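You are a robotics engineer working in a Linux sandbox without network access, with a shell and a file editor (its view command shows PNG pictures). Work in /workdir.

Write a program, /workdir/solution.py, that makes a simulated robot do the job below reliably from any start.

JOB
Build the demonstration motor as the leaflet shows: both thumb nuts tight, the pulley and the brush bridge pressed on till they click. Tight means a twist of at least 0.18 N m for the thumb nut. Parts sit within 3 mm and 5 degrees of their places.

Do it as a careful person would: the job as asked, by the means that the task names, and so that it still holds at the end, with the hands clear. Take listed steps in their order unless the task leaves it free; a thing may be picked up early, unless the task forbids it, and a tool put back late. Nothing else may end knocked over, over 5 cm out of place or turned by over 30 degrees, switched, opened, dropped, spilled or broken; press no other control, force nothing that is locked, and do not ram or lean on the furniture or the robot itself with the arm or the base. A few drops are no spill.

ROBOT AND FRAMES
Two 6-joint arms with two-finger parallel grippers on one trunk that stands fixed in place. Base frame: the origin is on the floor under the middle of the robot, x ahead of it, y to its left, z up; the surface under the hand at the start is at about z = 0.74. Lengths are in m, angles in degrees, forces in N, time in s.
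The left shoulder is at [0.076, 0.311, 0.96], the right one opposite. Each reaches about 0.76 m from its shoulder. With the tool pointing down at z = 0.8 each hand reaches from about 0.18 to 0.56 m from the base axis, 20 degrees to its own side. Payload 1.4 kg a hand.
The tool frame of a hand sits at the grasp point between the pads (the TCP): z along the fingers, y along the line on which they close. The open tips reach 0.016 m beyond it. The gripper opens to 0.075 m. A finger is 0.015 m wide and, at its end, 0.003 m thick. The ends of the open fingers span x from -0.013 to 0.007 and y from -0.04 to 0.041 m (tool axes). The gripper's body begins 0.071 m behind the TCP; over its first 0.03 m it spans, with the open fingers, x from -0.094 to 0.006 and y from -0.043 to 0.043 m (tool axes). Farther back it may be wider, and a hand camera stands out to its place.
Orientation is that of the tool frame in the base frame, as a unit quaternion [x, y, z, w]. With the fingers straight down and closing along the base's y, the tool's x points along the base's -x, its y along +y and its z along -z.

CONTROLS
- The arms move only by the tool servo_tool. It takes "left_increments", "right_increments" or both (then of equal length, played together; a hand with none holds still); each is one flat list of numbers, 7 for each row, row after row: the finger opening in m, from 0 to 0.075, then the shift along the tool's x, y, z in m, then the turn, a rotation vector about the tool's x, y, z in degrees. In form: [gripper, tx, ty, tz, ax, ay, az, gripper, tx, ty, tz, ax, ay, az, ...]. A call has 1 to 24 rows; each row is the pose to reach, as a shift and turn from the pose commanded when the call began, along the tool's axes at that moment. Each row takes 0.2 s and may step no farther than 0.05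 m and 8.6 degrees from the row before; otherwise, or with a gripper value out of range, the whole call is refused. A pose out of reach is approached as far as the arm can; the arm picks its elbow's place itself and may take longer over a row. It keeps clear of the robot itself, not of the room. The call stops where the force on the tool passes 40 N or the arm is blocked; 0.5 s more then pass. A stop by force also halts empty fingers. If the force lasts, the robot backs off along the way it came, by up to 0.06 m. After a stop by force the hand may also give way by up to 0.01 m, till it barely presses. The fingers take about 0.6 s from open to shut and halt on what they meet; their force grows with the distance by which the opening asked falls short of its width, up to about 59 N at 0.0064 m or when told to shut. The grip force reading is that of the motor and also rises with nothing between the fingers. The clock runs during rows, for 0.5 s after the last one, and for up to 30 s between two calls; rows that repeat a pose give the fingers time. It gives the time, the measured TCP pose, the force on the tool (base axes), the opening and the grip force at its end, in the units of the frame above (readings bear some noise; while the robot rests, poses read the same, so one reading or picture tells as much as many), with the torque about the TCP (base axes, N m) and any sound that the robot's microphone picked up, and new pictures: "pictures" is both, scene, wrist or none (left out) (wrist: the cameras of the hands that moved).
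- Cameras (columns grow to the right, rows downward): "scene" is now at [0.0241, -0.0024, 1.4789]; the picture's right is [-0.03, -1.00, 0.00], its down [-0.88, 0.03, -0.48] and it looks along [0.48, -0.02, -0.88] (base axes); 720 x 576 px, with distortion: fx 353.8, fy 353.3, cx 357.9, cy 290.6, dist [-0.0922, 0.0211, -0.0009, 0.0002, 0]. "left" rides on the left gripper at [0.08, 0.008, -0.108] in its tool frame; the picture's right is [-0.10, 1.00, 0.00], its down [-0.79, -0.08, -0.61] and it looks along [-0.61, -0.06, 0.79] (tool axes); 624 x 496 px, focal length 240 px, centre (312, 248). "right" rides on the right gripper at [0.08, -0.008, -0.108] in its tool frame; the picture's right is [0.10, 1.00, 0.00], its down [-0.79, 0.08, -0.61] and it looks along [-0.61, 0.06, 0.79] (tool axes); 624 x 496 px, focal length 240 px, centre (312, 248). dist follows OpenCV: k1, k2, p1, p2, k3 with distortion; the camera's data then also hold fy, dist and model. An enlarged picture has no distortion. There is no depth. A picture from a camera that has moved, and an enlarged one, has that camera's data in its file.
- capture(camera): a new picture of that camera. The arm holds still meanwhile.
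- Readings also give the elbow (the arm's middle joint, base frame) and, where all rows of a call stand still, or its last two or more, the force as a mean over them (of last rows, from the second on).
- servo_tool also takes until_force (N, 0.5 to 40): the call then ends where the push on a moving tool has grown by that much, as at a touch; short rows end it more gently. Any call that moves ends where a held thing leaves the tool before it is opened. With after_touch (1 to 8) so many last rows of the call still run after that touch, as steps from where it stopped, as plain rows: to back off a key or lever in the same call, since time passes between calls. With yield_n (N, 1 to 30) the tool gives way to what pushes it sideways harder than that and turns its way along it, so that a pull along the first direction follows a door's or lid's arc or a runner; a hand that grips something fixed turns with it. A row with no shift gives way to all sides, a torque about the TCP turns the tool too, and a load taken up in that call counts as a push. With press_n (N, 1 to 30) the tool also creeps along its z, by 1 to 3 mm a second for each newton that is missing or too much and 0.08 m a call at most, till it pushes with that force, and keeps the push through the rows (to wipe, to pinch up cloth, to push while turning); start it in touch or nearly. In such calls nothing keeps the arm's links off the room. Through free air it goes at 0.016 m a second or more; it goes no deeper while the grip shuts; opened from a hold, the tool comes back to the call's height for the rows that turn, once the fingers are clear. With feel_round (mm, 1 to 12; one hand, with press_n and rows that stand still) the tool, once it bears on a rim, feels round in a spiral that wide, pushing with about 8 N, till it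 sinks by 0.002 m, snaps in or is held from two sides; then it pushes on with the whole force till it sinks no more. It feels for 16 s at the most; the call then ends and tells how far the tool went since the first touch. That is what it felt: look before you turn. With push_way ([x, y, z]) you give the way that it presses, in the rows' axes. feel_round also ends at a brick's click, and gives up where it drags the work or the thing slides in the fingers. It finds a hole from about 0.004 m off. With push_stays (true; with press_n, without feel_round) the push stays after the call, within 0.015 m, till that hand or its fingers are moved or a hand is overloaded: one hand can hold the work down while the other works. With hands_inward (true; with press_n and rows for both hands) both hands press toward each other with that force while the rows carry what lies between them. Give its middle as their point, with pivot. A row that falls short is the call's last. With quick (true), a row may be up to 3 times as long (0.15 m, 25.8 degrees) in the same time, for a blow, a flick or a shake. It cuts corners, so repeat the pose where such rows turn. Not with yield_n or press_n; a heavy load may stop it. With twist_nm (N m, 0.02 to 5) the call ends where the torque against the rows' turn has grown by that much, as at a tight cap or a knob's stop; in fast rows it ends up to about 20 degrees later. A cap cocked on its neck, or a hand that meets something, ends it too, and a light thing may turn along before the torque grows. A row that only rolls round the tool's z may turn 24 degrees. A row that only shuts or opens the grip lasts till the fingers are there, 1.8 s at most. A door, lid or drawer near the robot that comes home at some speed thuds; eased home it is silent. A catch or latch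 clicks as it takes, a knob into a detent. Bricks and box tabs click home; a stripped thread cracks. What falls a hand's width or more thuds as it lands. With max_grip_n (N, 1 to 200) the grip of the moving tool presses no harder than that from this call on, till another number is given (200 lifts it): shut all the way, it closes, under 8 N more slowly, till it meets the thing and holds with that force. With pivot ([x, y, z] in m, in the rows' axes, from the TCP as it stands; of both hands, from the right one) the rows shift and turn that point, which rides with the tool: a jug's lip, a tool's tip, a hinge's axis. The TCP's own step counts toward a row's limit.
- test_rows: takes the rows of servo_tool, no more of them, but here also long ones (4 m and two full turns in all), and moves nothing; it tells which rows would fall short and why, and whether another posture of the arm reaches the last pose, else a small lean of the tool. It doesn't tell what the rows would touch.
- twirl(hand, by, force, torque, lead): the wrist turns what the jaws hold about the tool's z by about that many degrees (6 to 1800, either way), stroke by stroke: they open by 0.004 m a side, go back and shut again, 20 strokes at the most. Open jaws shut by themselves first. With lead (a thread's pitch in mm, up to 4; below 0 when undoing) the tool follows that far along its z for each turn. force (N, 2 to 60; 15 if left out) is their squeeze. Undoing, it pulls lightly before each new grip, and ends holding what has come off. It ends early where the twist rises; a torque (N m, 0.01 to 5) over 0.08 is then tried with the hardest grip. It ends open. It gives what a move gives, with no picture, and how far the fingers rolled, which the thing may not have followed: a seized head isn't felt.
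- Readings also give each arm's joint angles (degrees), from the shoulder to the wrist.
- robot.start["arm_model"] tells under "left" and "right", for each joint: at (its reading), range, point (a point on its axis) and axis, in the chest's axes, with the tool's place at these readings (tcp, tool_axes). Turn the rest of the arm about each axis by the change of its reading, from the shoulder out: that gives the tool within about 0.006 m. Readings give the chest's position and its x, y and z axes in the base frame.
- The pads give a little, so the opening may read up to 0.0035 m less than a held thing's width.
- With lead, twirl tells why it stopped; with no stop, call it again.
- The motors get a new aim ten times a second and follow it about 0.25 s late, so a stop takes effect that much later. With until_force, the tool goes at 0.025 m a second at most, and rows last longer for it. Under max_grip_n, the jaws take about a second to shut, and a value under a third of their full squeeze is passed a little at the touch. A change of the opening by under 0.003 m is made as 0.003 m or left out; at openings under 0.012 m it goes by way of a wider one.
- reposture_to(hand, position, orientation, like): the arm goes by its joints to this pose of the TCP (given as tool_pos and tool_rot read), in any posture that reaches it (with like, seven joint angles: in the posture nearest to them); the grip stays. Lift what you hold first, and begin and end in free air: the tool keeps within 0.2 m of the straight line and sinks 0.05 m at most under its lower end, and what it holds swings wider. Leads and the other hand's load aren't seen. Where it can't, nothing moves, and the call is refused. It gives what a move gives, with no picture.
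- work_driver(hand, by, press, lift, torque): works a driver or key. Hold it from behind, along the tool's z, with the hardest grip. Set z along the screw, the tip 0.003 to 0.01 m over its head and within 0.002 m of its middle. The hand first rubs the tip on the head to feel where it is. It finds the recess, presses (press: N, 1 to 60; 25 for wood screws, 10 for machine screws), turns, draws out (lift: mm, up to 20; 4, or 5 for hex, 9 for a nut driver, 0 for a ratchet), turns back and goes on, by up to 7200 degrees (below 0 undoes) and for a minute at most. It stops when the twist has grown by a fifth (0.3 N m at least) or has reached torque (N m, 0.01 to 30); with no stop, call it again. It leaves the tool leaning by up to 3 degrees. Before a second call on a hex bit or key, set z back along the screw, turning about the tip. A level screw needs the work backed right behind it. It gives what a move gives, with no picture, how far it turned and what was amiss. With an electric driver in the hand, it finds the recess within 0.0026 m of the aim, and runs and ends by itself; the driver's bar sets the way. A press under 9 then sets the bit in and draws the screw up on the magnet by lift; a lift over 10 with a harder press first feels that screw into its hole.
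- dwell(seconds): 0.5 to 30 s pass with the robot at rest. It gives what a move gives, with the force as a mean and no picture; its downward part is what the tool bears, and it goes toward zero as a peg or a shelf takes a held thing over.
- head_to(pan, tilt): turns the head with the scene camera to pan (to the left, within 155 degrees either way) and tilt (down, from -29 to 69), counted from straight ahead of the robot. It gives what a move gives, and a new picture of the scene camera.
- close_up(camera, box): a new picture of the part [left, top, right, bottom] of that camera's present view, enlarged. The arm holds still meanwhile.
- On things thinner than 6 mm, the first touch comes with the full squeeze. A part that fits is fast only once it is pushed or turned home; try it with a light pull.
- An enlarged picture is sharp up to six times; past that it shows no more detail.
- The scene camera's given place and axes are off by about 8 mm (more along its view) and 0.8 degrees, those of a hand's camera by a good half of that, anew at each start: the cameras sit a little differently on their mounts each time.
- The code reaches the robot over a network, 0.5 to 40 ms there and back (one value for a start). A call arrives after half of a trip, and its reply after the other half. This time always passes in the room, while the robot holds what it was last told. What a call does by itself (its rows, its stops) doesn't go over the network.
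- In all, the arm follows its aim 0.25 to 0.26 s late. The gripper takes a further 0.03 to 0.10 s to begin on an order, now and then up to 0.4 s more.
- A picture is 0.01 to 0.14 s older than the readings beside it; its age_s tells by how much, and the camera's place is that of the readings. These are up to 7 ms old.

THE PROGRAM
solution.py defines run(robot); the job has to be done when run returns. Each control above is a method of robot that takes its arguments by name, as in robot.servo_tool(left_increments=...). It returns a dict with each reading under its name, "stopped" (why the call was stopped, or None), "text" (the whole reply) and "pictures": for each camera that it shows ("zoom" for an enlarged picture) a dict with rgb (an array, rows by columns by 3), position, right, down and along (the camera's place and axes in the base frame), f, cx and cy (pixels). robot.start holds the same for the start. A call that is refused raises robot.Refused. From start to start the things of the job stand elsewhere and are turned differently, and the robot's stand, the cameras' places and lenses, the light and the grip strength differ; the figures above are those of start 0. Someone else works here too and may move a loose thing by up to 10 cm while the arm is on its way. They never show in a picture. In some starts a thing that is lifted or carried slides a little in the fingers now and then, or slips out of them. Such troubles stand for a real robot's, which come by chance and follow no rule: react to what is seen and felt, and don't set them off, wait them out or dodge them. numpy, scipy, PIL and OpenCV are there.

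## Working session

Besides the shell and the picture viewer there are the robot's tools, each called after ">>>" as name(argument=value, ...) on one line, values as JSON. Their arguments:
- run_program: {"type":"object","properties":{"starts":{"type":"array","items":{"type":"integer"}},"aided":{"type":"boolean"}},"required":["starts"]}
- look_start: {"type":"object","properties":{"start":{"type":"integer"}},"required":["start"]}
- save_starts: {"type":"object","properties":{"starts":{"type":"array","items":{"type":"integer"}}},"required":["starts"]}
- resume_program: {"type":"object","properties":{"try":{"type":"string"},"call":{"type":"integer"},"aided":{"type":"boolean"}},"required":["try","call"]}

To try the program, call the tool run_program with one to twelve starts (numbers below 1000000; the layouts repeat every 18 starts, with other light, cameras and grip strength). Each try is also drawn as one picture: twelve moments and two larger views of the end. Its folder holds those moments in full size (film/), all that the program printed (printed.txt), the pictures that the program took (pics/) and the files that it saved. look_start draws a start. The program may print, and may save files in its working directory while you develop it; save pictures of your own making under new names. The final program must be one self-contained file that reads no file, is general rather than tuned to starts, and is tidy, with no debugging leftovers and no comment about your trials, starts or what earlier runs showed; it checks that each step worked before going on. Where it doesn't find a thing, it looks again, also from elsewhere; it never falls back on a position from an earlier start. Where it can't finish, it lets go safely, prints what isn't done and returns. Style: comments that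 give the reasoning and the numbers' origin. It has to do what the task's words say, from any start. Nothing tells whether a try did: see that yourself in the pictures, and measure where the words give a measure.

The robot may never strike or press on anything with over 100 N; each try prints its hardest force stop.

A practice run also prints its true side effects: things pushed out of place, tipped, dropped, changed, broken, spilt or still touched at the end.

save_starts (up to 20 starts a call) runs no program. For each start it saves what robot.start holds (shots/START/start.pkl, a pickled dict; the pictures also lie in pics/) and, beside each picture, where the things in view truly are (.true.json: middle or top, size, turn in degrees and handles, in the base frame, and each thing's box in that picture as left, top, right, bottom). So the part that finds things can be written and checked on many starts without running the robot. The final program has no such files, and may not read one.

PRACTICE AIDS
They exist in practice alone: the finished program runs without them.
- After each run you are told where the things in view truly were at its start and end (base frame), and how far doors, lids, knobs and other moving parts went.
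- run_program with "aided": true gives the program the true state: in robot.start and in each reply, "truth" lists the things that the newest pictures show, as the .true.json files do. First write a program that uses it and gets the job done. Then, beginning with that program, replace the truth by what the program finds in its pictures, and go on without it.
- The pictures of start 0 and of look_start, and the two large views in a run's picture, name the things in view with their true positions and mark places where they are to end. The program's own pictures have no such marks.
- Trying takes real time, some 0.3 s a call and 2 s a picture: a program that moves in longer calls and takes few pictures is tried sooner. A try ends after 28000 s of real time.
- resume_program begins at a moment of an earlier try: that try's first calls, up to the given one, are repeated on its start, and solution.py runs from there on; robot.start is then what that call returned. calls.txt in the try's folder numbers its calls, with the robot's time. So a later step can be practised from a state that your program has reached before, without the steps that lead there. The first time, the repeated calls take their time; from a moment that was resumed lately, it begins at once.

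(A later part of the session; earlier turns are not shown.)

```bash
cd /workdir; grep -c SUDDEN runs/033_start*/log.txt | tr '\n' ' '; echo; grep -H TROUBLE runs/033_start*/log.txt | grep -v start79 | cut -c10-170; echo; grep -B12 -A3 "leaves the right arm" runs/033_start56/log.txt | cut -c1-170; echo; grep -B8 "lies badly" runs/033_start55/log.txt | cut -c1-170; grep -h "CHECKPOINT 10" runs/033_start*/log.txt
```

```text
runs/033_start46/log.txt:0 runs/033_start48/log.txt:0 runs/033_start52/log.txt:0 runs/033_start54/log.txt:0 runs/033_start55/log.txt:1 runs/033_start56/log.txt:1 runs/033_start59/log.txt:0 runs/033_start60/log.txt:0 runs/033_start63/log.txt:0 runs/033_start67/log.txt:0 runs/033_start68/log.txt:0 runs/033_start79/log.txt:0 
start46/log.txt:TROUBLE the left arm was stopped: stopped in row 3 (left hand): the held thing left the tool; the commanded pose is now the measured one
start46/log.txt:TROUBLE the left arm was stopped: stopped in row 17 (left hand): the held thing left the tool; the commanded pose is now the measured one
start46/log.txt:TROUBLE the right arm was stopped: stopped in row 6 (right hand): the held thing left the tool; the commanded pose is now the measured one
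start48/log.txt:TROUBLE the left arm was stopped: stopped in row 5 (left hand): the held thing left the tool; the commanded pose is now the measured one
start48/log.txt:TROUBLE the left arm was stopped: stopped in row 6 (left hand): the held thing left the tool; the commanded pose is now the measured one
start48/log.txt:TROUBLE the right arm was stopped: stopped in row 9 (right hand): the held thing left the tool; the commanded pose is now the measured one
start48/log.txt:TROUBLE the right arm was stopped: stopped in row 4 (right hand): the held thing left the tool; the commanded pose is now the measured one
start52/log.txt:TROUBLE the bar is not where it was
start55/log.txt:TROUBLE the nut lies badly in the fingers
start56/log.txt:TROUBLE the bar is not where it was
start56/log.txt:TROUBLE the way leaves the right arm's reach
start59/log.txt:TROUBLE the right arm was stopped: stopped in row 6 (right hand): the held thing left the tool; the commanded pose is now the measured one
start63/log.txt:TROUBLE the left arm was stopped: stopped in row 6 (left hand): the held thing left the tool; the commanded pose is now the measured one
start63/log.txt:TROUBLE the right arm was stopped: stopped in row 5 (right hand): the held thing left the tool; the commanded pose is now the measured one
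start63/log.txt:TROUBLE the right arm was stopped: stopped in row 6 (right hand): the held thing left the tool; the commanded pose is now the measured one
start63/log.txt:TROUBLE the brush bridge won't go in
start67/log.txt:TROUBLE the right arm was stopped: stopped in row 18 (right hand): the held thing left the tool; the commanded pose is now the measured one

n109_base 0.84 74 [ 1.8 -0.7  0.9  0.3 -0.3 -0.3]
lined [-0.5 -0.1 11.5 -0.1  0.4 -0.1]
  feed  0 [-1.9  0.   7.1 -0.2  0.2  0.2] [ 0.2  0.8 -2.4]
  feed  0 [-0.8 -0.7  3.4 -0.1  0.2 -0.2] [-0.5  0.9 -1.5]
  feed  0 [-1.  -0.8  0.1 -0.1  0.1 -0.1] [-0.2  0.1 -2.4]
  home [-1.  -0.8 -1.2 -0.1  0.1  0.1] [-0.1  0.7  1.9]
n110_base 0.86 69 [ 0.6 -0.3  0.4  0.1 -0.1 -0. ]
n111_seated blue magnet 0.96 72 [ 0.1  1.2 -0.5] [ 2.  -0.  -0.5]
CHECKPOINT 9 call 789 sim 1135 wall 1708 cpu 54
PLAN brush bridge 6.6 [('r', 105, 52, np.float64(1.0), np.float64(0.5)), ('r', 45, 52, np.float64(0.4), np.float64(0.4)), ('r', -15, 52, np.float64(0.1), np.float64(0.2))
RESTATE right [-0.   1.2  0.3 -0.3 -0.   0.5] [ 0.2  1.  -0.6  0.5  0.2 -0.4] None
n112_sight bridge 0.92 0.002 [-0.3  1.3  0. ] [ 3.3 -2.4 -3.8]
TROUBLE the way leaves the right arm's reach
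base 0.90 [-0.1 -0.1 -0.4 -0.  -0.  -0.2]
gone bridge 0.54
spot bridge 0.92

n052_seated bar 0.68 111 [0.2 0.2 0.6] [-0.2 -0.5 -0.4]
CHECKPOINT 4 call 333 sim 438 wall 614 cpu 41
PLAN thumb nut at the commutator end 2.2 [('r', 0, 26, np.float64(1.2), np.float64(0.1))]
n053_sight nut 0.94 0.002 [ 0.2 -1.1 -0.5] [0.8 4.1 1.5]
pick right nut lean 0 w 23.4/25.6 [-0.3 -0.6 -1.2  0.3  0.1  0.1] drop 1.6 [-1.08 -0.43  0.63]
n054_held nut 0.69 58 [-2.9 -0.1 -1.6  0.2 -6.4  1.1]
n055_held nut 0.75 58 [-0.2 -0.   0.2 -0.1 -0.4  2.9]
n056_base 0.78 293 [ 0.5 -1.3  4.6 -0.  -1.   0.5]
TROUBLE the nut lies badly in the fingers
CHECKPOINT 10 call 982 sim 1377 wall 2281 cpu 57
CHECKPOINT 10 call 1081 sim 1513 wall 2367 cpu 63
CHECKPOINT 10 call 819 sim 1214 wall 2054 cpu 63
CHECKPOINT 10 call 858 sim 1180 wall 2046 cpu 48
CHECKPOINT 10 call 966 sim 1341 wall 2280 cpu 65
CHECKPOINT 10 call 892 sim 1275 wall 2091 cpu 58
CHECKPOINT 10 call 881 sim 1212 wall 2079 cpu 53
CHECKPOINT 10 call 995 sim 1396 wall 2295 cpu 61
CHECKPOINT 10 call 1220 sim 1620 wall 2686 cpu 69
CHECKPOINT 10 call 951 sim 1349 wall 2255 cpu 61
CHECKPOINT 10 call 892 sim 1251 wall 2115 cpu 53
```

```bash
cd /workdir; awk '/PLAN brush/{f=1} f' runs/033_start63/log.txt | cut -c1-150 | head -150
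```

```text
PLAN brush bridge 5.0 [('r', 90, 52, np.float64(0.0), np.float64(0.0)), ('r', 45, 52, np.float64(0.4), np.float64(0.4)), ('r', -15, 52, np.float64(0.1
n112_sight bridge 0.93 0.002 [-0.3 -0.  -0. ] [-2.4 -1.3 -0.2]
pick right bridge lean 90 w 51.5/52.0 [-0.8  0.4  0.5 -0.1  0.  -0. ] drop 2.0 [-0.41  0.4   1.41]
n113_held bridge 0.92 196 [-0.1  0.  -0.2  0.3  0.1  0.1]
n114_held bridge 0.91 187 [-0.  -0.1 -0.  -0.1  0.1 -0.1]
down [ 0.4 -1.2 -1.1 -0.1 -0.  -0.1] [ 0.2 -1.4  6.6]
PLAN brush bridge 3.9 [('r', 45, 52, np.float64(0.4), np.float64(0.4)), ('r', -15, 52, np.float64(0.1), np.float64(0.2))]
n115_sight bridge 0.91 0.002 [-0.2  0.7 -0.2] [ 0.3 -1.2  1.3]
pick right bridge lean 45 w 51.1/52.0 [-1.2  0.5  0.8  0.1 -0.3  0.1] drop 1.1 [-0.15 -0.11  0.79]
n116_held bridge 0.87 181 [-1.6 -0.   1.6  0.4 -0.2  0.3]
n117_held bridge 0.88 180 [-0.2 -0.1  0.2 -0.1  0.   0.1]
down [-0.3 -2.  -1.3 -0.   0.4  0.2] [-1.3  0.5  4.6]
PLAN brush bridge 1.3 [('r', -15, 52, np.float64(0.1), np.float64(0.2))]
n118_sight bridge 0.90 0.002 [-0.1  0.3  0.4] [ 0.6 -0.9  0.1]
pick right bridge lean -15 w 51.2/52.0 [ 1.  -0.1 -0.9 -0.2 -0.  -0.2] drop 2.0 [-0.33 -0.01  1.94]
  SAYS 895 servo_tool ['stopped in row 6 (right hand): the held thing left the tool; the commanded pose is now the measured one']
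STOPPED right stopped in row 6 (right hand): the held thing left the tool; the commanded pose is now the measured one
TROUBLE the right arm was stopped: stopped in row 6 (right hand): the held thing left the tool; the commanded pose is now the measured one
base 0.92 [ 0.1 -0.  -0.3  0.1  0.   0. ]
spot bridge 0.93
CHECKPOINT t905 call 905 sim 1272 wall 1984 cpu 62
PLAN brush bridge 1.9 [('r', -15, 52, np.float64(0.2), np.float64(0.5))]
n119_sight bridge 0.92 0.002 [0.  0.5 0.1] [-5.8  0.   0.4]
pick right bridge lean -15 w 51.1/52.0 [-0.7  0.7  1.2 -0.  -0.1  0.1] drop 1.7 [ 0.57 -0.01  1.53]
n120_held bridge 0.87 197 [-0.5  0.  -0.5 -0.  -0.2 -0.1]
n121_held bridge 0.90 196 [-0.   0.   0.  -0.   0.1 -0.2]
n122_base 0.82 106 [-1.5  0.4 -0.1 -0.2  0.2  0.3]
n123_held bridge 0.85 159 [-0.2 -0.   0.1  0.  -0.1 -0.1]
n124_base 0.86 66 [-1.1  0.1 -0.8 -0.1  0.5  0.1]
lined [-0.3  1.1 19.   0.2  0.  -0.1]
  feed  0 [-1.8  2.  14.4  0.3  0.4 -0.1] [ 0.8 -0.7  2.4]
  feed  1 [-1.9  1.9 14.3  0.4  0.4  0.1] [ 0.8 -0.4  5.5]
  feed wiggle 2 [-2.   0.9 14.2  0.2  0.4 -0.5] [-0.2 -1.   5.4]
n125_held bridge 0.84 136 [-0.1  0.   0.  -0.1 -0.1 -0.1]
n126_base 0.88 54 [-0.6 -0.1 -0.3 -0.3  0.2  0.3]
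  feed look 3 [ 0.1  1.1 14.2  0.2  0.1 -0.1] [ 0.1 -0.3  5.3]
  feed wiggle 4 [-2.   1.1 13.4  0.2  0.5 -0.2] [ 1.1 -0.2  2.7]
  feed (1.3, 0) 5 [-1.2  0.9 13.5  0.1 -0.  -0.3] [ 0.2 -0.3  2.5]
  feed (-1.3, 0) 6 [-1.2  0.5 12.6  0.   0.4 -0.4] [ 2.  -1.   3.2]
  feed (0, 1.3) 7 [-1.4  0.6 12.7  0.1  0.5 -0.5] [0.7 0.4 4. ]
  feed (0, -1.3) 8 [-0.7  1.6 12.6 -0.   0.4 -0.5] [-0.2 -1.4  3.2]
  feed wiggle 9 [-0.9  1.1 12.6 -0.   0.5 -0.1] [ 0.6 -0.6  4.6]
  feed (2.4, 0) 10 [-2.   1.2 12.9 -0.2 -0.  -0.4] [-0.1 -0.9  2.9]
  feed (-2.4, 0) 11 [-1.6  1.4 12.8  0.1  0.6 -0.4] [1.  0.9 2.2]
  feed (0, 2.4) 12 [-1.4  0.9 12.8  0.1  0.5 -0.4] [ 0.6 -0.9  2.7]
  feed (0, -2.4) 13 [-0.7  1.5 12.9  0.   0.1  0.1] [-0.7 -0.3  4.2]
BACK OFF
n127_held bridge 0.90 197 [ 0.3 -0.  -0.1  0.1  0.3  0.1]
n128_base 0.86 100 [-1.1  1.9 -0.2  0.   0.2  0. ]
n129_held bridge 0.88 149 [-0.2  0.   0.  -0.1 -0.4 -0.4]
n130_base 0.85 73 [-1.   0.6 -0.1 -0.3  0.3  0.3]
lined [ 1.3 -0.2 16.7  0.1 -0.2 -0.1]
  feed  0 [ 0.7  0.2 14.   0.2 -0.2 -0. ] [ 0.  -0.5  3.4]
  feed  1 [ 1.3  1.3 13.8  0.2 -0.2 -0.1] [ 0.  -0.6  4.5]
  feed wiggle 2 [-1.6  0.7 12.8  0.   0.5 -0.2] [-1.1  0.8  2.6]
n131_held bridge 0.87 132 [-0.  0. -0. -0. -0.  0.]
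n132_base 0.82 65 [-0.9  0.2 -0.3 -0.   0.3  0.3]
  feed look 3 [-0.2  1.2 13.  -0.1  0.1 -0. ] [0.  0.5 2. ]
  feed wiggle 4 [-0.6  1.  12.5  0.   0.2 -0.7] [ 0.6 -0.2  2.3]
  feed (1.3, 0) 5 [-0.5  0.6 13.4  0.2 -0.1 -0.2] [ 0.5 -0.6  2.4]
  feed (-1.3, 0) 6 [-0.5  0.6 12.9  0.1  0.2 -0.2] [2.1 0.7 5.1]
  feed (0, 1.3) 7 [-0.4  0.6 13.8  0.2 -0.1 -0.2] [ 1.  -0.2  1.6]
  feed (0, -1.3) 8 [-1.4  2.1 14.4  0.3  0.2  0.3] [ 0.2 -0.2  4.1]
  feed wiggle 9 [-1.6  1.2 13.3 -0.   0.3 -0.4] [-0.2 -1.2  1.6]
  feed (2.4, 0) 10 [-2.4  1.8 15.3  0.4  0.  -0.1] [ 0.7 -0.3  3.3]
  feed (-2.4, 0) 11 [ 1.3  2.4 14.3  0.3  0.3 -0.2] [-0.9 -0.7  1.9]
  feed (0, 2.4) 12 [-1.1  1.2 14.4  0.5  0.3 -0.3] [ 1.4 -0.9  3.6]
  feed (0, -2.4) 13 [-0.7  3.3 14.   0.2  0.2 -0.1] [-0.2  0.   4.3]
BACK OFF
n133_held bridge 0.90 197 [ 0.2 -0.  -0.   0.2  0.4  0.3]
n134_base 0.88 91 [-0.9  1.4 -0.2 -0.2  0.2  0. ]
n135_held bridge 0.86 156 [-0.1  0.   0.  -0.1 -0.  -0.1]
n136_base 0.86 71 [-0.8  0.5 -0.1 -0.1  0.3  0.2]
lined [-0.5  0.7 18.8 -0.   0.   0. ]
  feed  0 [-0.4  0.9 14.1  0.2 -0.  -0. ] [-0.1  0.5 -0.7]
  feed  1 [-0.5  0.6 13.9  0.2 -0.  -0. ] [1.2 0.3 4.6]
  feed wiggle 2 [-2.8  1.  14.1  0.2  0.5 -0.1] [0.1 0.8 4.8]
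n137_held bridge 0.85 137 [-0.2 -0.   0.1  0.1 -0.3  0. ]
n138_base 0.88 57 [-1.2 -0.1 -0.  -0.3  0.3  0.4]
  feed look 3 [-1.4  2.6 13.7  0.6  0.5 -0.1] [0.5 0.1 3.7]
  feed wiggle 4 [-1.   1.3 12.9  0.3  0.4 -0.6] [-0.2 -0.6  2.6]
  feed (1.3, 0) 5 [-1.4  1.3 13.2  0.  -0.1 -0.4] [ 0.1 -0.4  2.1]
  feed (-1.3, 0) 6 [-0.4  1.3 12.9  0.2  0.2 -0.1] [0.9 1.1 2.2]
  feed (0, 1.3) 7 [-0.3  1.  12.7  0.1  0.1 -0.2] [0.6 0.  2.6]
  feed (0, -1.3) 8 [-1.3  4.  13.4  0.3  0.1  0.1] [ 0.4 -1.5  4.5]
  feed wiggle 9 [-2.   2.5 13.7  0.2  0.2 -0.4] [ 0.5 -0.2  5.6]
  feed (2.4, 0) 10 [-2.2  2.  13.7  0.3  0.1 -0.3] [-0.5 -1.3  2.8]
  feed (-2.4, 0) 11 [ 0.5  1.5 14.   0.1  0.   0.1] [1.7 1.6 0.8]
  feed (0, 2.4) 12 [ 1.3  0.6 13.7  0.4 -0.1 -0.3] [ 0.8 -1.1  3.7]
  feed (0, -2.4) 13 [-0.  3. 13.  0. -0. -0.] [ 0.2 -0.5  3.4]
BACK OFF
n139_held bridge 0.90 197 [ 0.3 -0.  -0.1  0.   0.3  0.1]
n140_base 0.86 92 [-1.5  1.   0.  -0.   0.2  0.3]
n141_held bridge 0.87 151 [-0.2  0.   0.1 -0.2 -0.1 -0.3]
n142_base 0.83 73 [-0.7  1.2 -0.  -0.1  0.3  0.1]
lined [ 0.9  1.2 16.8  0.3 -0.1 -0.1]
  feed  0 [-0.6  1.5 13.8  0.5  0.2 -0.2] [ 0.3 -1.2  2.8]
  feed  1 [-0.6  1.6 13.8  0.5  0.2 -0.2] [1.  0.5 5.9]
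  feed wiggle 2 [-2.8  1.3 13.7  0.4  0.7  0.3] [-0.1 -0.2  3.7]
n143_held bridge 0.85 138 [-0.1 -0.   0.   0.2 -0.1  0.1]
n144_base 0.85 59 [-0.6  0.5 -0.2 -0.2  0.2  0.3]
  feed look 3 [-1.9  1.8 14.1  0.4  0.3 -0. ] [ 0.2 -0.6  4.6]
  feed wiggle 4 [-2.3  1.2 13.6  0.3  0.4 -0. ] [-1.1 -0.8  1.8]
  feed (1.3, 0) 5 [-2.9  1.8 14.3  0.3  0.4 -0. ] [-0.6 -1.   3.4]
  feed (-1.3, 0) 6 [-2.1  1.3 14.   0.4  0.6  0.1] [-0.1 -0.6  3.6]
  feed (0, 1.3) 7 [-2.2  1.4 14.2  0.6  0.4 -0.2] [ 0.3 -0.9  4.6]
  feed (0, -1.3) 8 [-2.2  3.  14.1  0.5  0.3  0. ] [-0.1  0.1  2.3]
  feed wiggle 9 [-2.2  3.3 14.   0.3  0.5  0.1] [-0.1  0.3  2.5]
  feed (2.4, 0) 10 [-2.5  1.  14.3  0.2 -0.  -0.3] [ 1.8 -1.7  2.6]
  feed (-2.4, 0) 11 [ 0.7  0.9 15.1  0.2 -0.  -0.3] [0.4 0.2 3.1]
  feed (0, 2.4) 12 [-0.1 -0.3 15.3  0.2 -0.  -0.3] [ 0.5 -1.1  1.5]
  feed (0, -2.4) 13 [-2.6  3.2 17.   0.3  0.4 -0.1] [0.5 0.8 5.6]
BACK OFF
TROUBLE the brush bridge won't go in
n145_held bridge 0.91 199 [ 2.3 -0.   6.6 -0.  -3.7 -0. ]
down [ 0.  -0.5 -1.4 -0.1 -0.  -0.2] [-1.3  1.   5.8]
base 0.91 [-0.1 -0.  -0.3  0.   0.   0. ]
gone bridge 0.31
spot bridge 0.91
CHECKPOINT t1180 call 1180 sim 1578 wall 2628 cpu 67
PLAN brush bridge 1.3 [('r', -15, 52, np.float64(0.1), np.float64(0.2))]
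n146_sight bridge 0.92 0.009 [-0.1  0.1 -0.3] [-5.3  0.3  7.3]
pick right bridge lean -15 w 51.2/52.0 [-0.3 -0.4 -1.1  0.2  0.   0.1] drop 4.0 [-0.32  0.59  1.93]
n147_held bridge 0.93 188 [-0.1  0.2 -0.5 -0.4 -0.1 -0.2]
n148_held bridge 0.93 190 [ 0.8 -0.2  2.6  0.2 -0.  -0.1]
n149_base 0.87 110 [-1.2  0.5 -0.5 -0.1  0.2  0.2]
n150_held bridge 0.89 164 [-0.1 -0.   0.1 -0.1 -0.1 -0.1]
n151_base 0.90 55 [-1.3  0.4 -0.1 -0.1  0.1  0.2]
lined [ 0.1 -0.3 17.9  0.2  0.1 -0.4]
  feed  0 [ 0.8  0.8 12.1  0.2  0.2 -0.1] [ 0.3 -0.1  0.7]
  feed  0 [-1.1 -0.5  5.3 -0.  -0.1  0.1] [ 0.2  0.2 -0.4]
CHECKPOINT press_bridge call 1207 sim 1608 wall 2662 cpu 68
  feed  0 [ 0.2  1.3  0.9  0.   0.  -0. ] [ 0.1 -0.2  3.6]
  press 4 [-0.2 -0.3  0.8  0.  -0.1 -0. ] [ 0.3 -0.4  6.8] False
  press 6 [ 0.7  0.8  0.3  0.  -0.1 -0.2] [ 0.7 -0.1 11.5] False
  press 8 [ 0.5  0.1  0.1  0.  -0.1 -0. ] [-0.5 -1.  12.9] False
  press 10 [-0.1 -0.8  0.  -0.  -0.2  0.2] [-1.4 -1.9 13.1] False
  press 12 [ 1.4  1.1 -0.1  0.1 -0.2 -0.2] [-0.7 -1.  15.3] False
  SAYS 1214 servo_tool ['heard: snap']
  press 14 [ 1.2 -0.4 -1.3 -0.  -0.2  0.1] [-0.3 -2.7 17.7] True
n152_base 0.90 102 [-1.9  0.8  0.8 -0.1 -0.   0.4]
n153_seated bridge 0.85 143 [ 0.4 -0.  -0.4] [ 0.   0.6 -0.9]
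CHECKPOINT 10 call 1220 sim 1620 wall 2686 cpu 69
n154_base 0.92 99 [-1.8  0.8  0.5 -0.1 -0.   0.4]
n155_seated red magnet 0.79 115 [ 0.8  0.4 -1.4] [ 2.4 -1.   0.5]
CHECKPOINT 8 call 1222 sim 1620 wall 2687 cpu 69
n156_base 0.92 99 [-1.8  0.8  0.4 -0.1 -0.   0.4]
n157_seated blue magnet 0.81 90 [ 0.2 -0.3 -1.5] [-0.5  0.3  0.1]
CHECKPOINT 9 call 1224 sim 1620 wall 2689 cpu 69
DONE
```

```bash
cd /workdir; cat src/a_kin.py src/b_model.py; python3 -c "import pyflakes" ; python3 --version
```

```text
import functools
import itertools
import math

import cv2
import numpy as np
from scipy.optimize import least_squares
from scipy.spatial import ConvexHull
from scipy.spatial.transform import Rotation

MM = 0.001
UP = np.array([0.0, 0.0, 1.0])


# ---------------------------------------------------------------- poses

def pose(p=(0, 0, 0), R=None):
    T = np.eye(4)
    T[:3, 3] = p
    if R is not None:
        T[:3, :3] = R
    return T


def rot(axis, deg):
    c, s = math.cos(math.radians(deg)), math.sin(math.radians(deg))
    i, j = {'x': (1, 2), 'y': (2, 0), 'z': (0, 1)}[axis]
    T = np.eye(4)
    T[i, i], T[i, j], T[j, i], T[j, j] = c, -s, s, c
    return T


def inv(T):
    return pose(-T[:3, :3].T @ T[:3, 3], T[:3, :3].T)


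def apply(T, P):
    return np.asarray(P) @ T[:3, :3].T + T[:3, 3]


def rotvec(R):
    return Rotation.from_matrix(R[:3, :3]).as_rotvec()


def turn(v):
    return cv2.Rodrigues(np.asarray(v, float))[0]


def unit(v):
    return np.asarray(v, float) / np.linalg.norm(v)


def wrap(deg, period=360.0):
    return (deg + period / 2) % period - period / 2


def gap(A, B):
    """Distance (m) and angle (degrees) between two poses."""
    c = (np.sum(A[:3, :3] * B[:3, :3]) - 1) / 2
    return float(np.linalg.norm(A[:3, 3] - B[:3, 3])), math.degrees(math.acos(min(1.0, max(-1.0, c))))


def blend(A, B, t):
    return pose(A[:3, 3] + t * (B[:3, 3] - A[:3, 3]), A[:3, :3] @ turn(t * rotvec(A[:3, :3].T @ B[:3, :3])))


def shifted(T, d):
    T = T.copy()
    T[..., :3, 3] += d
    return T


def level(v, to=UP):
    """The smallest rotation that turns the direction v up (or to another direction)."""
    axis = np.cross(v, to)
    angle = math.atan2(np.linalg.norm(axis), np.dot(v, to))
    if np.linalg.norm(axis) < 1e-9:
        axis = np.cross(v, (0.6, 0.8, 0.0))
    return turn(unit(axis) * angle)


def yaw_of(T):
    return math.degrees(math.atan2(T[1, 0], T[0, 0]))


DOWN = rot('y', 180)        # fingers straight down, closing along the base's y


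# ---------------------------------------------------------------- kinematics
# Link lengths are those of robot.start["arm_model"] at a square posture. Joint angles are
# kept in the right arm's signs; the left arm reads joints 1, 5 and 6 the other way round.

SHOULDER_Z, SHOULDER_R, UPPER_ARM, WRIST = 0.96, 0.02, 0.264, 0.074
FOREARM, FOREARM_BEND = math.hypot(0.245, 0.06), math.degrees(math.atan2(0.06, 0.245))
TCP_FROM_WRIST = np.array([0.044, 0.0, 0.1663])
Q_LOW = np.array([-148.0, -88, 2, -88, 2, -118])
Q_HIGH = np.array([148.0, 118, 175, 88, 178, 118])
SIDE = {'left': 1, 'right': -1}


def joints_read(hand, reading):
    q = np.delete(np.array(reading[hand + '_joint angles'], float), 2)
    return q if hand == 'right' else np.array([-q[0], q[1], q[2], q[3], 180 - q[4], -q[5]])


def links(hand, q):
    """Frames at the shoulder, the elbow, the wrist's pitch joint, its middle and the TCP."""
    shoulder = pose((0.06, 0.3 * SIDE[hand], SHOULDER_Z)) @ rot('z', q[0]) @ pose((SHOULDER_R, 0, 0)) @ rot('y', q[1])
    elbow = shoulder @ pose((0, 0, UPPER_ARM)) @ rot('y', q[2] - 90)
    pitch = elbow @ pose((0.245, 0, 0.06)) @ rot('y', q[3] - 90)
    wrist = pitch @ pose((0, 0, -WRIST)) @ rot('x', 90 - q[4])
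    return shoulder, elbow, pitch, wrist, wrist @ rot('z', -q[5]) @ DOWN @ pose(TCP_FROM_WRIST)


def fk(hand, q):
    return links(hand, q)[-1]


def ik(hand, T):
    """Elbow-up joint angles for one TCP pose or many; not numbers where the arm is too short."""
    x, z = np.moveaxis(T[..., :3, 0], -1, 0), np.moveaxis(T[..., :3, 2], -1, 0)
    w = np.moveaxis(T[..., :3, 3] - T[..., :3, :3] @ TCP_FROM_WRIST - (0.06, 0.3 * SIDE[hand], SHOULDER_Z), -1, 0)
    q1 = np.arctan2(w[1], w[0])
    c1, s1 = np.cos(q1), np.sin(q1)
    pitch = np.arctan2(-z[2], z[0] * c1 + z[1] * s1)
    r = np.hypot(w[0], w[1]) - SHOULDER_R - WRIST * np.cos(pitch)
    h = w[2] + WRIST * np.sin(pitch)
    c = (r * r + h * h - UPPER_ARM ** 2 - FOREARM ** 2) / (2 * UPPER_ARM * FOREARM)
    bend = np.arccos(np.where(np.abs(c) <= 1, c, np.nan))
    q2 = np.degrees(np.arctan2(r, h) - np.arctan2(FOREARM * np.sin(bend), UPPER_ARM + FOREARM * c))
    q3 = np.degrees(bend) + FOREARM_BEND
    q4 = wrap(np.degrees(pitch) + 90 - q2 - q3)
    q5 = np.degrees(np.arccos(np.clip(z[1] * c1 - z[0] * s1, -1, 1)))
    x0 = -np.array([np.sin(pitch) * c1, np.sin(pitch) * s1, np.cos(pitch)])     # the tool's x with no roll
    q6 = np.degrees(np.arctan2(-(x0 * np.moveaxis(T[..., :3, 1], -1, 0)).sum(0), (x0 * x).sum(0)))
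    return np.stack([np.degrees(q1), q2, q3, q4, q5, q6], -1)


def slack(q):
    """Degrees left to the nearest joint limit; a nearly straight elbow counts as one."""
    return np.nan_to_num(np.minimum(np.minimum(q - Q_LOW, Q_HIGH - q).min(-1), q[..., 2] - FOREARM_BEND - 12), nan=-90.0)


# The hand's corners (camera, its line of sight, body, fingertips) and the wrist, in the tool's frame,
# and the radius that each stands for; the last radius is that of the forearm's end.
CORNERS = np.array([(x, k * y, z) for k in (-1, 1) for x, y, z in ((114, 30, -112), (98, 30, -91), (80, 30, -145), (45, 10, -50), (-94, 60, -60),
                                                                  (-40, 60, -60), (9, 60, -60), (0, 35, 16))] + [(-44, 0, -166)]) * MM
RADII = np.r_[np.zeros(16), 0.06, 0.06]
# The front corner of the robot's platform, as its cameras see it, and the 16 mm more that the robot keeps off itself.
STAND = np.array([0.155, 0.435, 0.855]) + 0.016


def berth(hand, T, q, walls):
    """How far (m) the hand and the forearm stay from the platform, the arms' feet and the walls."""
    q1, upper, fore = np.radians([q[..., 0], q[..., 1], q[..., 1] + q[..., 2] - FOREARM_BEND])
    r = SHOULDER_R + UPPER_ARM * np.sin(upper) + FOREARM * np.sin(fore)
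    end = np.stack([0.06 + r * np.cos(q1), 0.3 * SIDE[hand] + r * np.sin(q1), SHOULDER_Z + UPPER_ARM * np.cos(upper) + FOREARM * np.cos(fore)], -1)
    P = np.concatenate([CORNERS @ np.swapaxes(T[..., :3, :3], -1, -2) + T[..., None, :3, 3], end[..., None, :]], -2)
    x, y, z = P[..., 0], np.abs(P[..., 1]), P[..., 2]
    gaps = [np.max([x - STAND[0], y - STAND[1], z - STAND[2]], 0), np.maximum(np.hypot(x - 0.06, y - 0.3) - 0.06, z - 1.02)]
    gaps += [-(P[..., :2] @ wall[:2] + wall[2]) for wall in walls]
    return np.nan_to_num((np.min(gaps, 0) - RADII).min(-1))


# ---------------------------------------------------------------- shapes

class Shape:
    """A thing as points along its edges (to fit it to pictures) and convex solids (to tell
    what hides or touches what). Sizes are given in mm and kept in m."""

    def __init__(self, step=2.0):
        self.step, self.rows, self.solids = step, [], []

    def edge(self, a, b, n1, n2, sharp=True, bevel=0.0, step=None):
        """A straight edge between two faces. One that isn't sharp shows only as an outline."""
        a, b = np.array(a, float), np.array(b, float)
        length = np.linalg.norm(b - a)
        n = max(1, int(length / (step or self.step) + 0.5))
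        for t in (np.arange(n) + 0.5) / n:
            self.rows.append(np.r_[(a + t * (b - a)) * MM, (b - a) / length, n1, n2, sharp, bevel * MM])

    def solid(self, corners):
        V = np.array(corners, float) * MM
        planes = np.unique(ConvexHull(V).equations.round(7), axis=0)
        self.solids.append((planes, V))

    def block(self, x0, x1, y0, y1, z0, z1):
        self.solid([(x, y, z) for x in (x0, x1) for y in (y0, y1) for z in (z0, z1)])

    def prism(self, outline, lo, hi, axis=2, bevel=0.0, ends=(0, 1), step=None, sharp=True):
        """Edges of a counter-clockwise outline drawn out along an axis."""
        def at(p, h):
            return np.roll([p[0], p[1], h], axis - 2)
        pts = np.array(outline, float)
        sides = [at(unit((q[1] - p[1], p[0] - q[0])), 0) for p, q in zip(pts, np.roll(pts, -1, 0))]
        for i, (p, q) in enumerate(zip(pts, np.roll(pts, -1, 0))):
            for k in ends:
                self.edge(at(p, (lo, hi)[k]), at(q, (lo, hi)[k]), sides[i], at((0, 0), 2 * k - 1), sharp, bevel, step)
            corner = sides[i] @ sides[i - 1] < 0.8
            self.edge(at(p, lo), at(p, hi), sides[i], sides[i - 1], sharp and corner, bevel * corner, step)

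    def box(self, x0, x1, y0, y1, z0, z1, **how):
        self.prism([(x0, y0), (x1, y0), (x1, y1), (x0, y1)], z0, z1, **how)
        self.block(x0, x1, y0, y1, z0, z1)

    def cylinder(self, r, lo, hi, centre=(0, 0), axis=2, n=20, ends=(0, 1), step=None):
        self.prism(circle(r, n) + centre, lo, hi, axis, ends=ends, step=step)
        self.solid([np.roll([*p, h], axis - 2) for p in circle(r, min(n, 10)) + centre for h in (lo, hi)])

    def ring(self, r, h, facing, centre=(0, 0), axis=2, step=99):
        """The rim of a hole in a flat face."""
        pts = [np.roll([*p, h], axis - 2) for p in circle(r, 12) * 1.035 + centre]
        normal = np.roll([0, 0, facing], axis - 2)
        for p, q in zip(pts, pts[1:] + pts[:1]):
            self.edge(p, q, normal, normal, step=step)

    def done(self):
        A = np.array(self.rows).reshape(-1, 14)
        self.P, self.D, self.N1, self.N2 = A[:, 0:3], A[:, 3:6], A[:, 6:9], A[:, 9:12]
        self.sharp, self.bevel = A[:, 12] > 0, A[:, 13]
        self.corners = np.vstack([V for _, V in self.solids])
        spread = np.random.default_rng(0).uniform(self.corners.min(0), self.corners.max(0), (2000, 3))
        self.filling = spread[depth_in(self, spread) > 0.0008][:60]
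        self.low, self.high = self.corners.min(0), self.corners.max(0)
        seams = np.vstack([np.linspace(V[i], V[j], 2 + int(np.linalg.norm(V[i] - V[j]) / 0.006)) for _, V in self.solids
                           for face in ConvexHull(V).simplices for i, j in zip(face, np.roll(face, 1))])
        seams = seams[np.unique(np.rint(seams / 0.004), axis=0, return_index=True)[1]]
        self.skin = np.vstack([self.corners, seams[depth_in(self, seams) < 0.0005]])
        self.sides = {}
        del self.rows
        return self

    def exposed(self, way):
        """Which edge points the shape itself leaves in sight from about this direction."""
        key = tuple(np.rint(4 * way).astype(int))
        if key not in self.sides:
            self.sides[key] = ~hidden(unit(key), self.P, [(self, np.eye(4))])
        return self.sides[key]


def circle(r, n):
    a = np.arange(n) * 2 * np.pi / n
    return r * np.c_[np.cos(a), np.sin(a)]


def depth_in(shape, P):
    """How deep (m) points lie in a shape; outside, about their distance from it, below 0."""
    return -np.min([(P @ planes[:, :3].T + planes[:, 3]).max(1) for planes, _ in shape.solids], axis=0)


def hidden(eye, P, things, margin=0.0004):
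    """Which points lie behind a solid of the (shape, pose) pairs, seen from the eye."""
    out = np.zeros(len(P), bool)
    for shape, T in things:
        back = inv(T)
        o, Q = apply(back, eye), apply(back, P)
        for planes, _ in shape.solids:
            start = (planes[:, :3] @ o + planes[:, 3] + margin)[:, None]
            rate = planes[:, :3] @ (Q - o).T
            rate[np.abs(rate) < 1e-12] = 1e-12
            t = -start / rate
            out |= np.where(rate < 0, t, 0).max(0) < np.where(rate > 0, t, 1).min(0)
    return out


def clearance(A, B, far=0.03):
    """The gap (m) between two (shape, pose) pairs, up to far; below 0 where they overlap."""
    least = far
    for (a, S), (b, T) in ((A, B), (B, A)):
        P = apply(inv(T) @ S, a.skin)
        P = P[np.all((P > b.low - far) & (P < b.high + far), axis=1)]
        if len(P):
            least = min(least, -depth_in(b, P).max())
    return least
Python 3.13.15Traceback (most recent call last):
  File "<string>", line 1, in <module>
    import pyflakes
ModuleNotFoundError: No module named 'pyflakes'
```

```bash
cd /workdir && ls src exp | head -100 && wc -l src/*.py exp/k.py && cat mk.sh && cat exp/full.py && cat exp/k.py
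```

```text
exp:
an10.py
an11.py
an12.py
an13.py
an14.py
an3.py
an4.py
an5.pkl
an5.py
an6.py
an7.py
an8.pkl
an8.py
an9.py
an9b.py
c1.py
c2.py
c3.py
col.py
counter
det.py
dev.py
dr.py
e1.py
e10.py
e11.py
e2.py
e3.py
e4.py
e5.py
e6.py
e7.py
e8.py
e9.py
ed.py
full.py
g1.py
g2.py
g3.py
g4.py
g5.py
g6.py
g7.py
g8.py
h.py
k.py
lab.pkl
lab.py
lay.py
mont.py
plot.py
r43.py
r45.py
r79.py
r79b.py
r79c.py
stat.py
t1.py
t10.py
t2.py
t3.py
t4.py
t5.py
t6.py
t7.py
t8.py
t9.py
t_kin.py
x.py

src:
a_kin.py
b_model.py
c_parts.py
d_vision.py
e_world.py
f_arm.py
g_cell.py
h_grasp.py
i_job.py
j_base.py
k_insert.py
l_build.py
   162 src/a_kin.py
   112 src/b_model.py
   208 src/c_parts.py
   243 src/d_vision.py
   299 src/e_world.py
   283 src/f_arm.py
   242 src/g_cell.py
   170 src/h_grasp.py
   328 src/i_job.py
   144 src/j_base.py
   239 src/k_insert.py
   339 src/l_build.py
    51 exp/k.py
  2820 total
#!/bin/bash
cat /workdir/src/*.py /workdir/exp/k.py "$@" > /workdir/solution.py && python3 -c "import ast;ast.parse(open('/workdir/solution.py').read())"
run0=run
def run(robot):
    guarded(lambda: run0(Counted(robot)))
import time, pickle, os, traceback
np.set_printoptions(precision=2, suppress=True, linewidth=200)
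LOG=open('log.txt','w'); T0=time.time(); WALL=3300
def log(*a): print(*a,file=LOG,flush=True)
def six(T): return np.r_[T[:3,3]*1000,np.degrees(rotvec(T))].round(1)
def keep(v,tag,extra=None):
    cv2.imwrite(tag+'.png',v.rgb[:,:,::-1]); pickle.dump(dict(f=v.f,cx=v.c[0]+.5,cy=v.c[1]+.5,position=v.T[:3,3],right=v.T[:3,0],down=v.T[:3,1],along=v.T[:3,2],r=extra),open(tag+'.pkl','wb'))
def down(p,yaw=0,tilt=0): return pose(p)@rot('z',yaw)@DOWN@rot('y',tilt)
NOTE=[0]
def note(tag,view,things,*a):
    NOTE[0]+=1; name='n%03d_%s'%(NOTE[0],tag); log(name,*a); keep(view,name,dict(things=[T for _,T in things],white=view.white,name=a[0]))
    im=np.ascontiguousarray((255*(view.rgb[:,:,::-1]/255.)**0.7).astype(np.uint8))
    for sh,T in things[:1]:
        if T is not None:
            for u in in_sight(sh,T,view,things[1:])[1]: cv2.circle(im,tuple(int(x) for x in u*16),14,(0,255,0),-1,cv2.LINE_AA,4)
    cv2.imwrite(name+'.jpg',im)
class Halt(BaseException): pass
class Counted:
    def __init__(s,robot): s.r=robot; s.start=robot.start; s.n=0; s.Refused=robot.Refused; s.t=0
    def __getattr__(s,k):
        def f(**a):
            if time.time()-T0>WALL or os.path.exists('/workdir/STOP'): raise Halt()
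            s.n+=1; r=getattr(s.r,k)(**a); s.t=r.get('time_s',s.t)
            x=[l for l in r.get('text','').split('\n') if l.strip() and 'joints allow' not in l and not l.startswith(('left_','right_','chest','head','time'))]
            if x and k not in('close_up','capture','head_to'): log('  SAYS',s.n,k,x)
            return r
        return f
def mark(c,tag):
    w=c.world; S=dict(levelled=c.levelled,white=c.white,scene=c.scene,table=w.table,boards=[(b.high,T) for b,T in w.boards],cradle=w.cradle and w.cradle[1],leaflet=w.leaflet and (w.leaflet[0].__dict__,w.leaflet[1]),base=w.base.T,
      parts=[(p.T,p.seat and SEATS.index(p.seat)) for p in w.parts],fastened=[p.fastened for p in w.parts],on_base=[p.on_base for p in w.parts],arms=[dict(errors=a.errors,opening=a.opening,bias=a.bias,command=a.command,strained=a.strained,white=a.white,grasp=a.grasp) for a in c.arms],
      loads=[a.load and (w.parts.index(a.load),a.hold.__dict__) for a in c.arms],q=[a.q for a in c.arms])
    pickle.dump(S,open(f'cp_{tag}.pkl','wb')); log('CHECKPOINT',tag,'call',c.robot.n,'sim %.0f wall %.0f cpu %.0f'%(c.robot.t,time.time()-T0,time.process_time()))
def restore(c,path):
    S=pickle.load(open(path,'rb')); w=c.world; c.levelled,c.white,c.scene,w.table,w.base.T=S['levelled'],S['white'],S['scene'],S['table'],S['base']
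    for h,T in S['boards']: b=Shape(10); b.box(-h[0]/MM,h[0]/MM,-h[1]/MM,h[1]/MM,0,6); w.boards.append((b.done(),T))
    if S['cradle'] is not None: w.cradle=CRADLE,S['cradle']
    if S['leaflet']: b=Shape(); b.__dict__=S['leaflet'][0]; w.leaflet=b,S['leaflet'][1]
    for p,(T,i) in zip(w.parts,S["parts"]): p.T=T; p.top=UP if T is None else T[:3,2]; p.seat=None if i is None else SEATS[i]; p.on_base=p.seat and p.seat.T
    for p,f in zip(w.parts,S.get('fastened',())): p.fastened=f
    for p,f in zip(w.parts,S.get('on_base',())): p.on_base=f
    w.walls=w.table[w.table[:,0]>-0.5]
    for a in c.arms: a.walls=w.walls
    for a,d in zip(c.arms,S['arms']): a.__dict__.update(d)
    for a,l in zip(c.arms,S.get('loads',())):
        if l: a.load=w.parts[l[0]]; a.load.held=True; a.hold=Hold(**l[1])
    return S
def guarded(f):
    try: f()
    except Halt: log('HALTED'); print('watchdog')
    except Trouble as e: log('GAVE UP',e); print('gave up',e)
    except Exception: log(traceback.format_exc()); print('CRASH')
```

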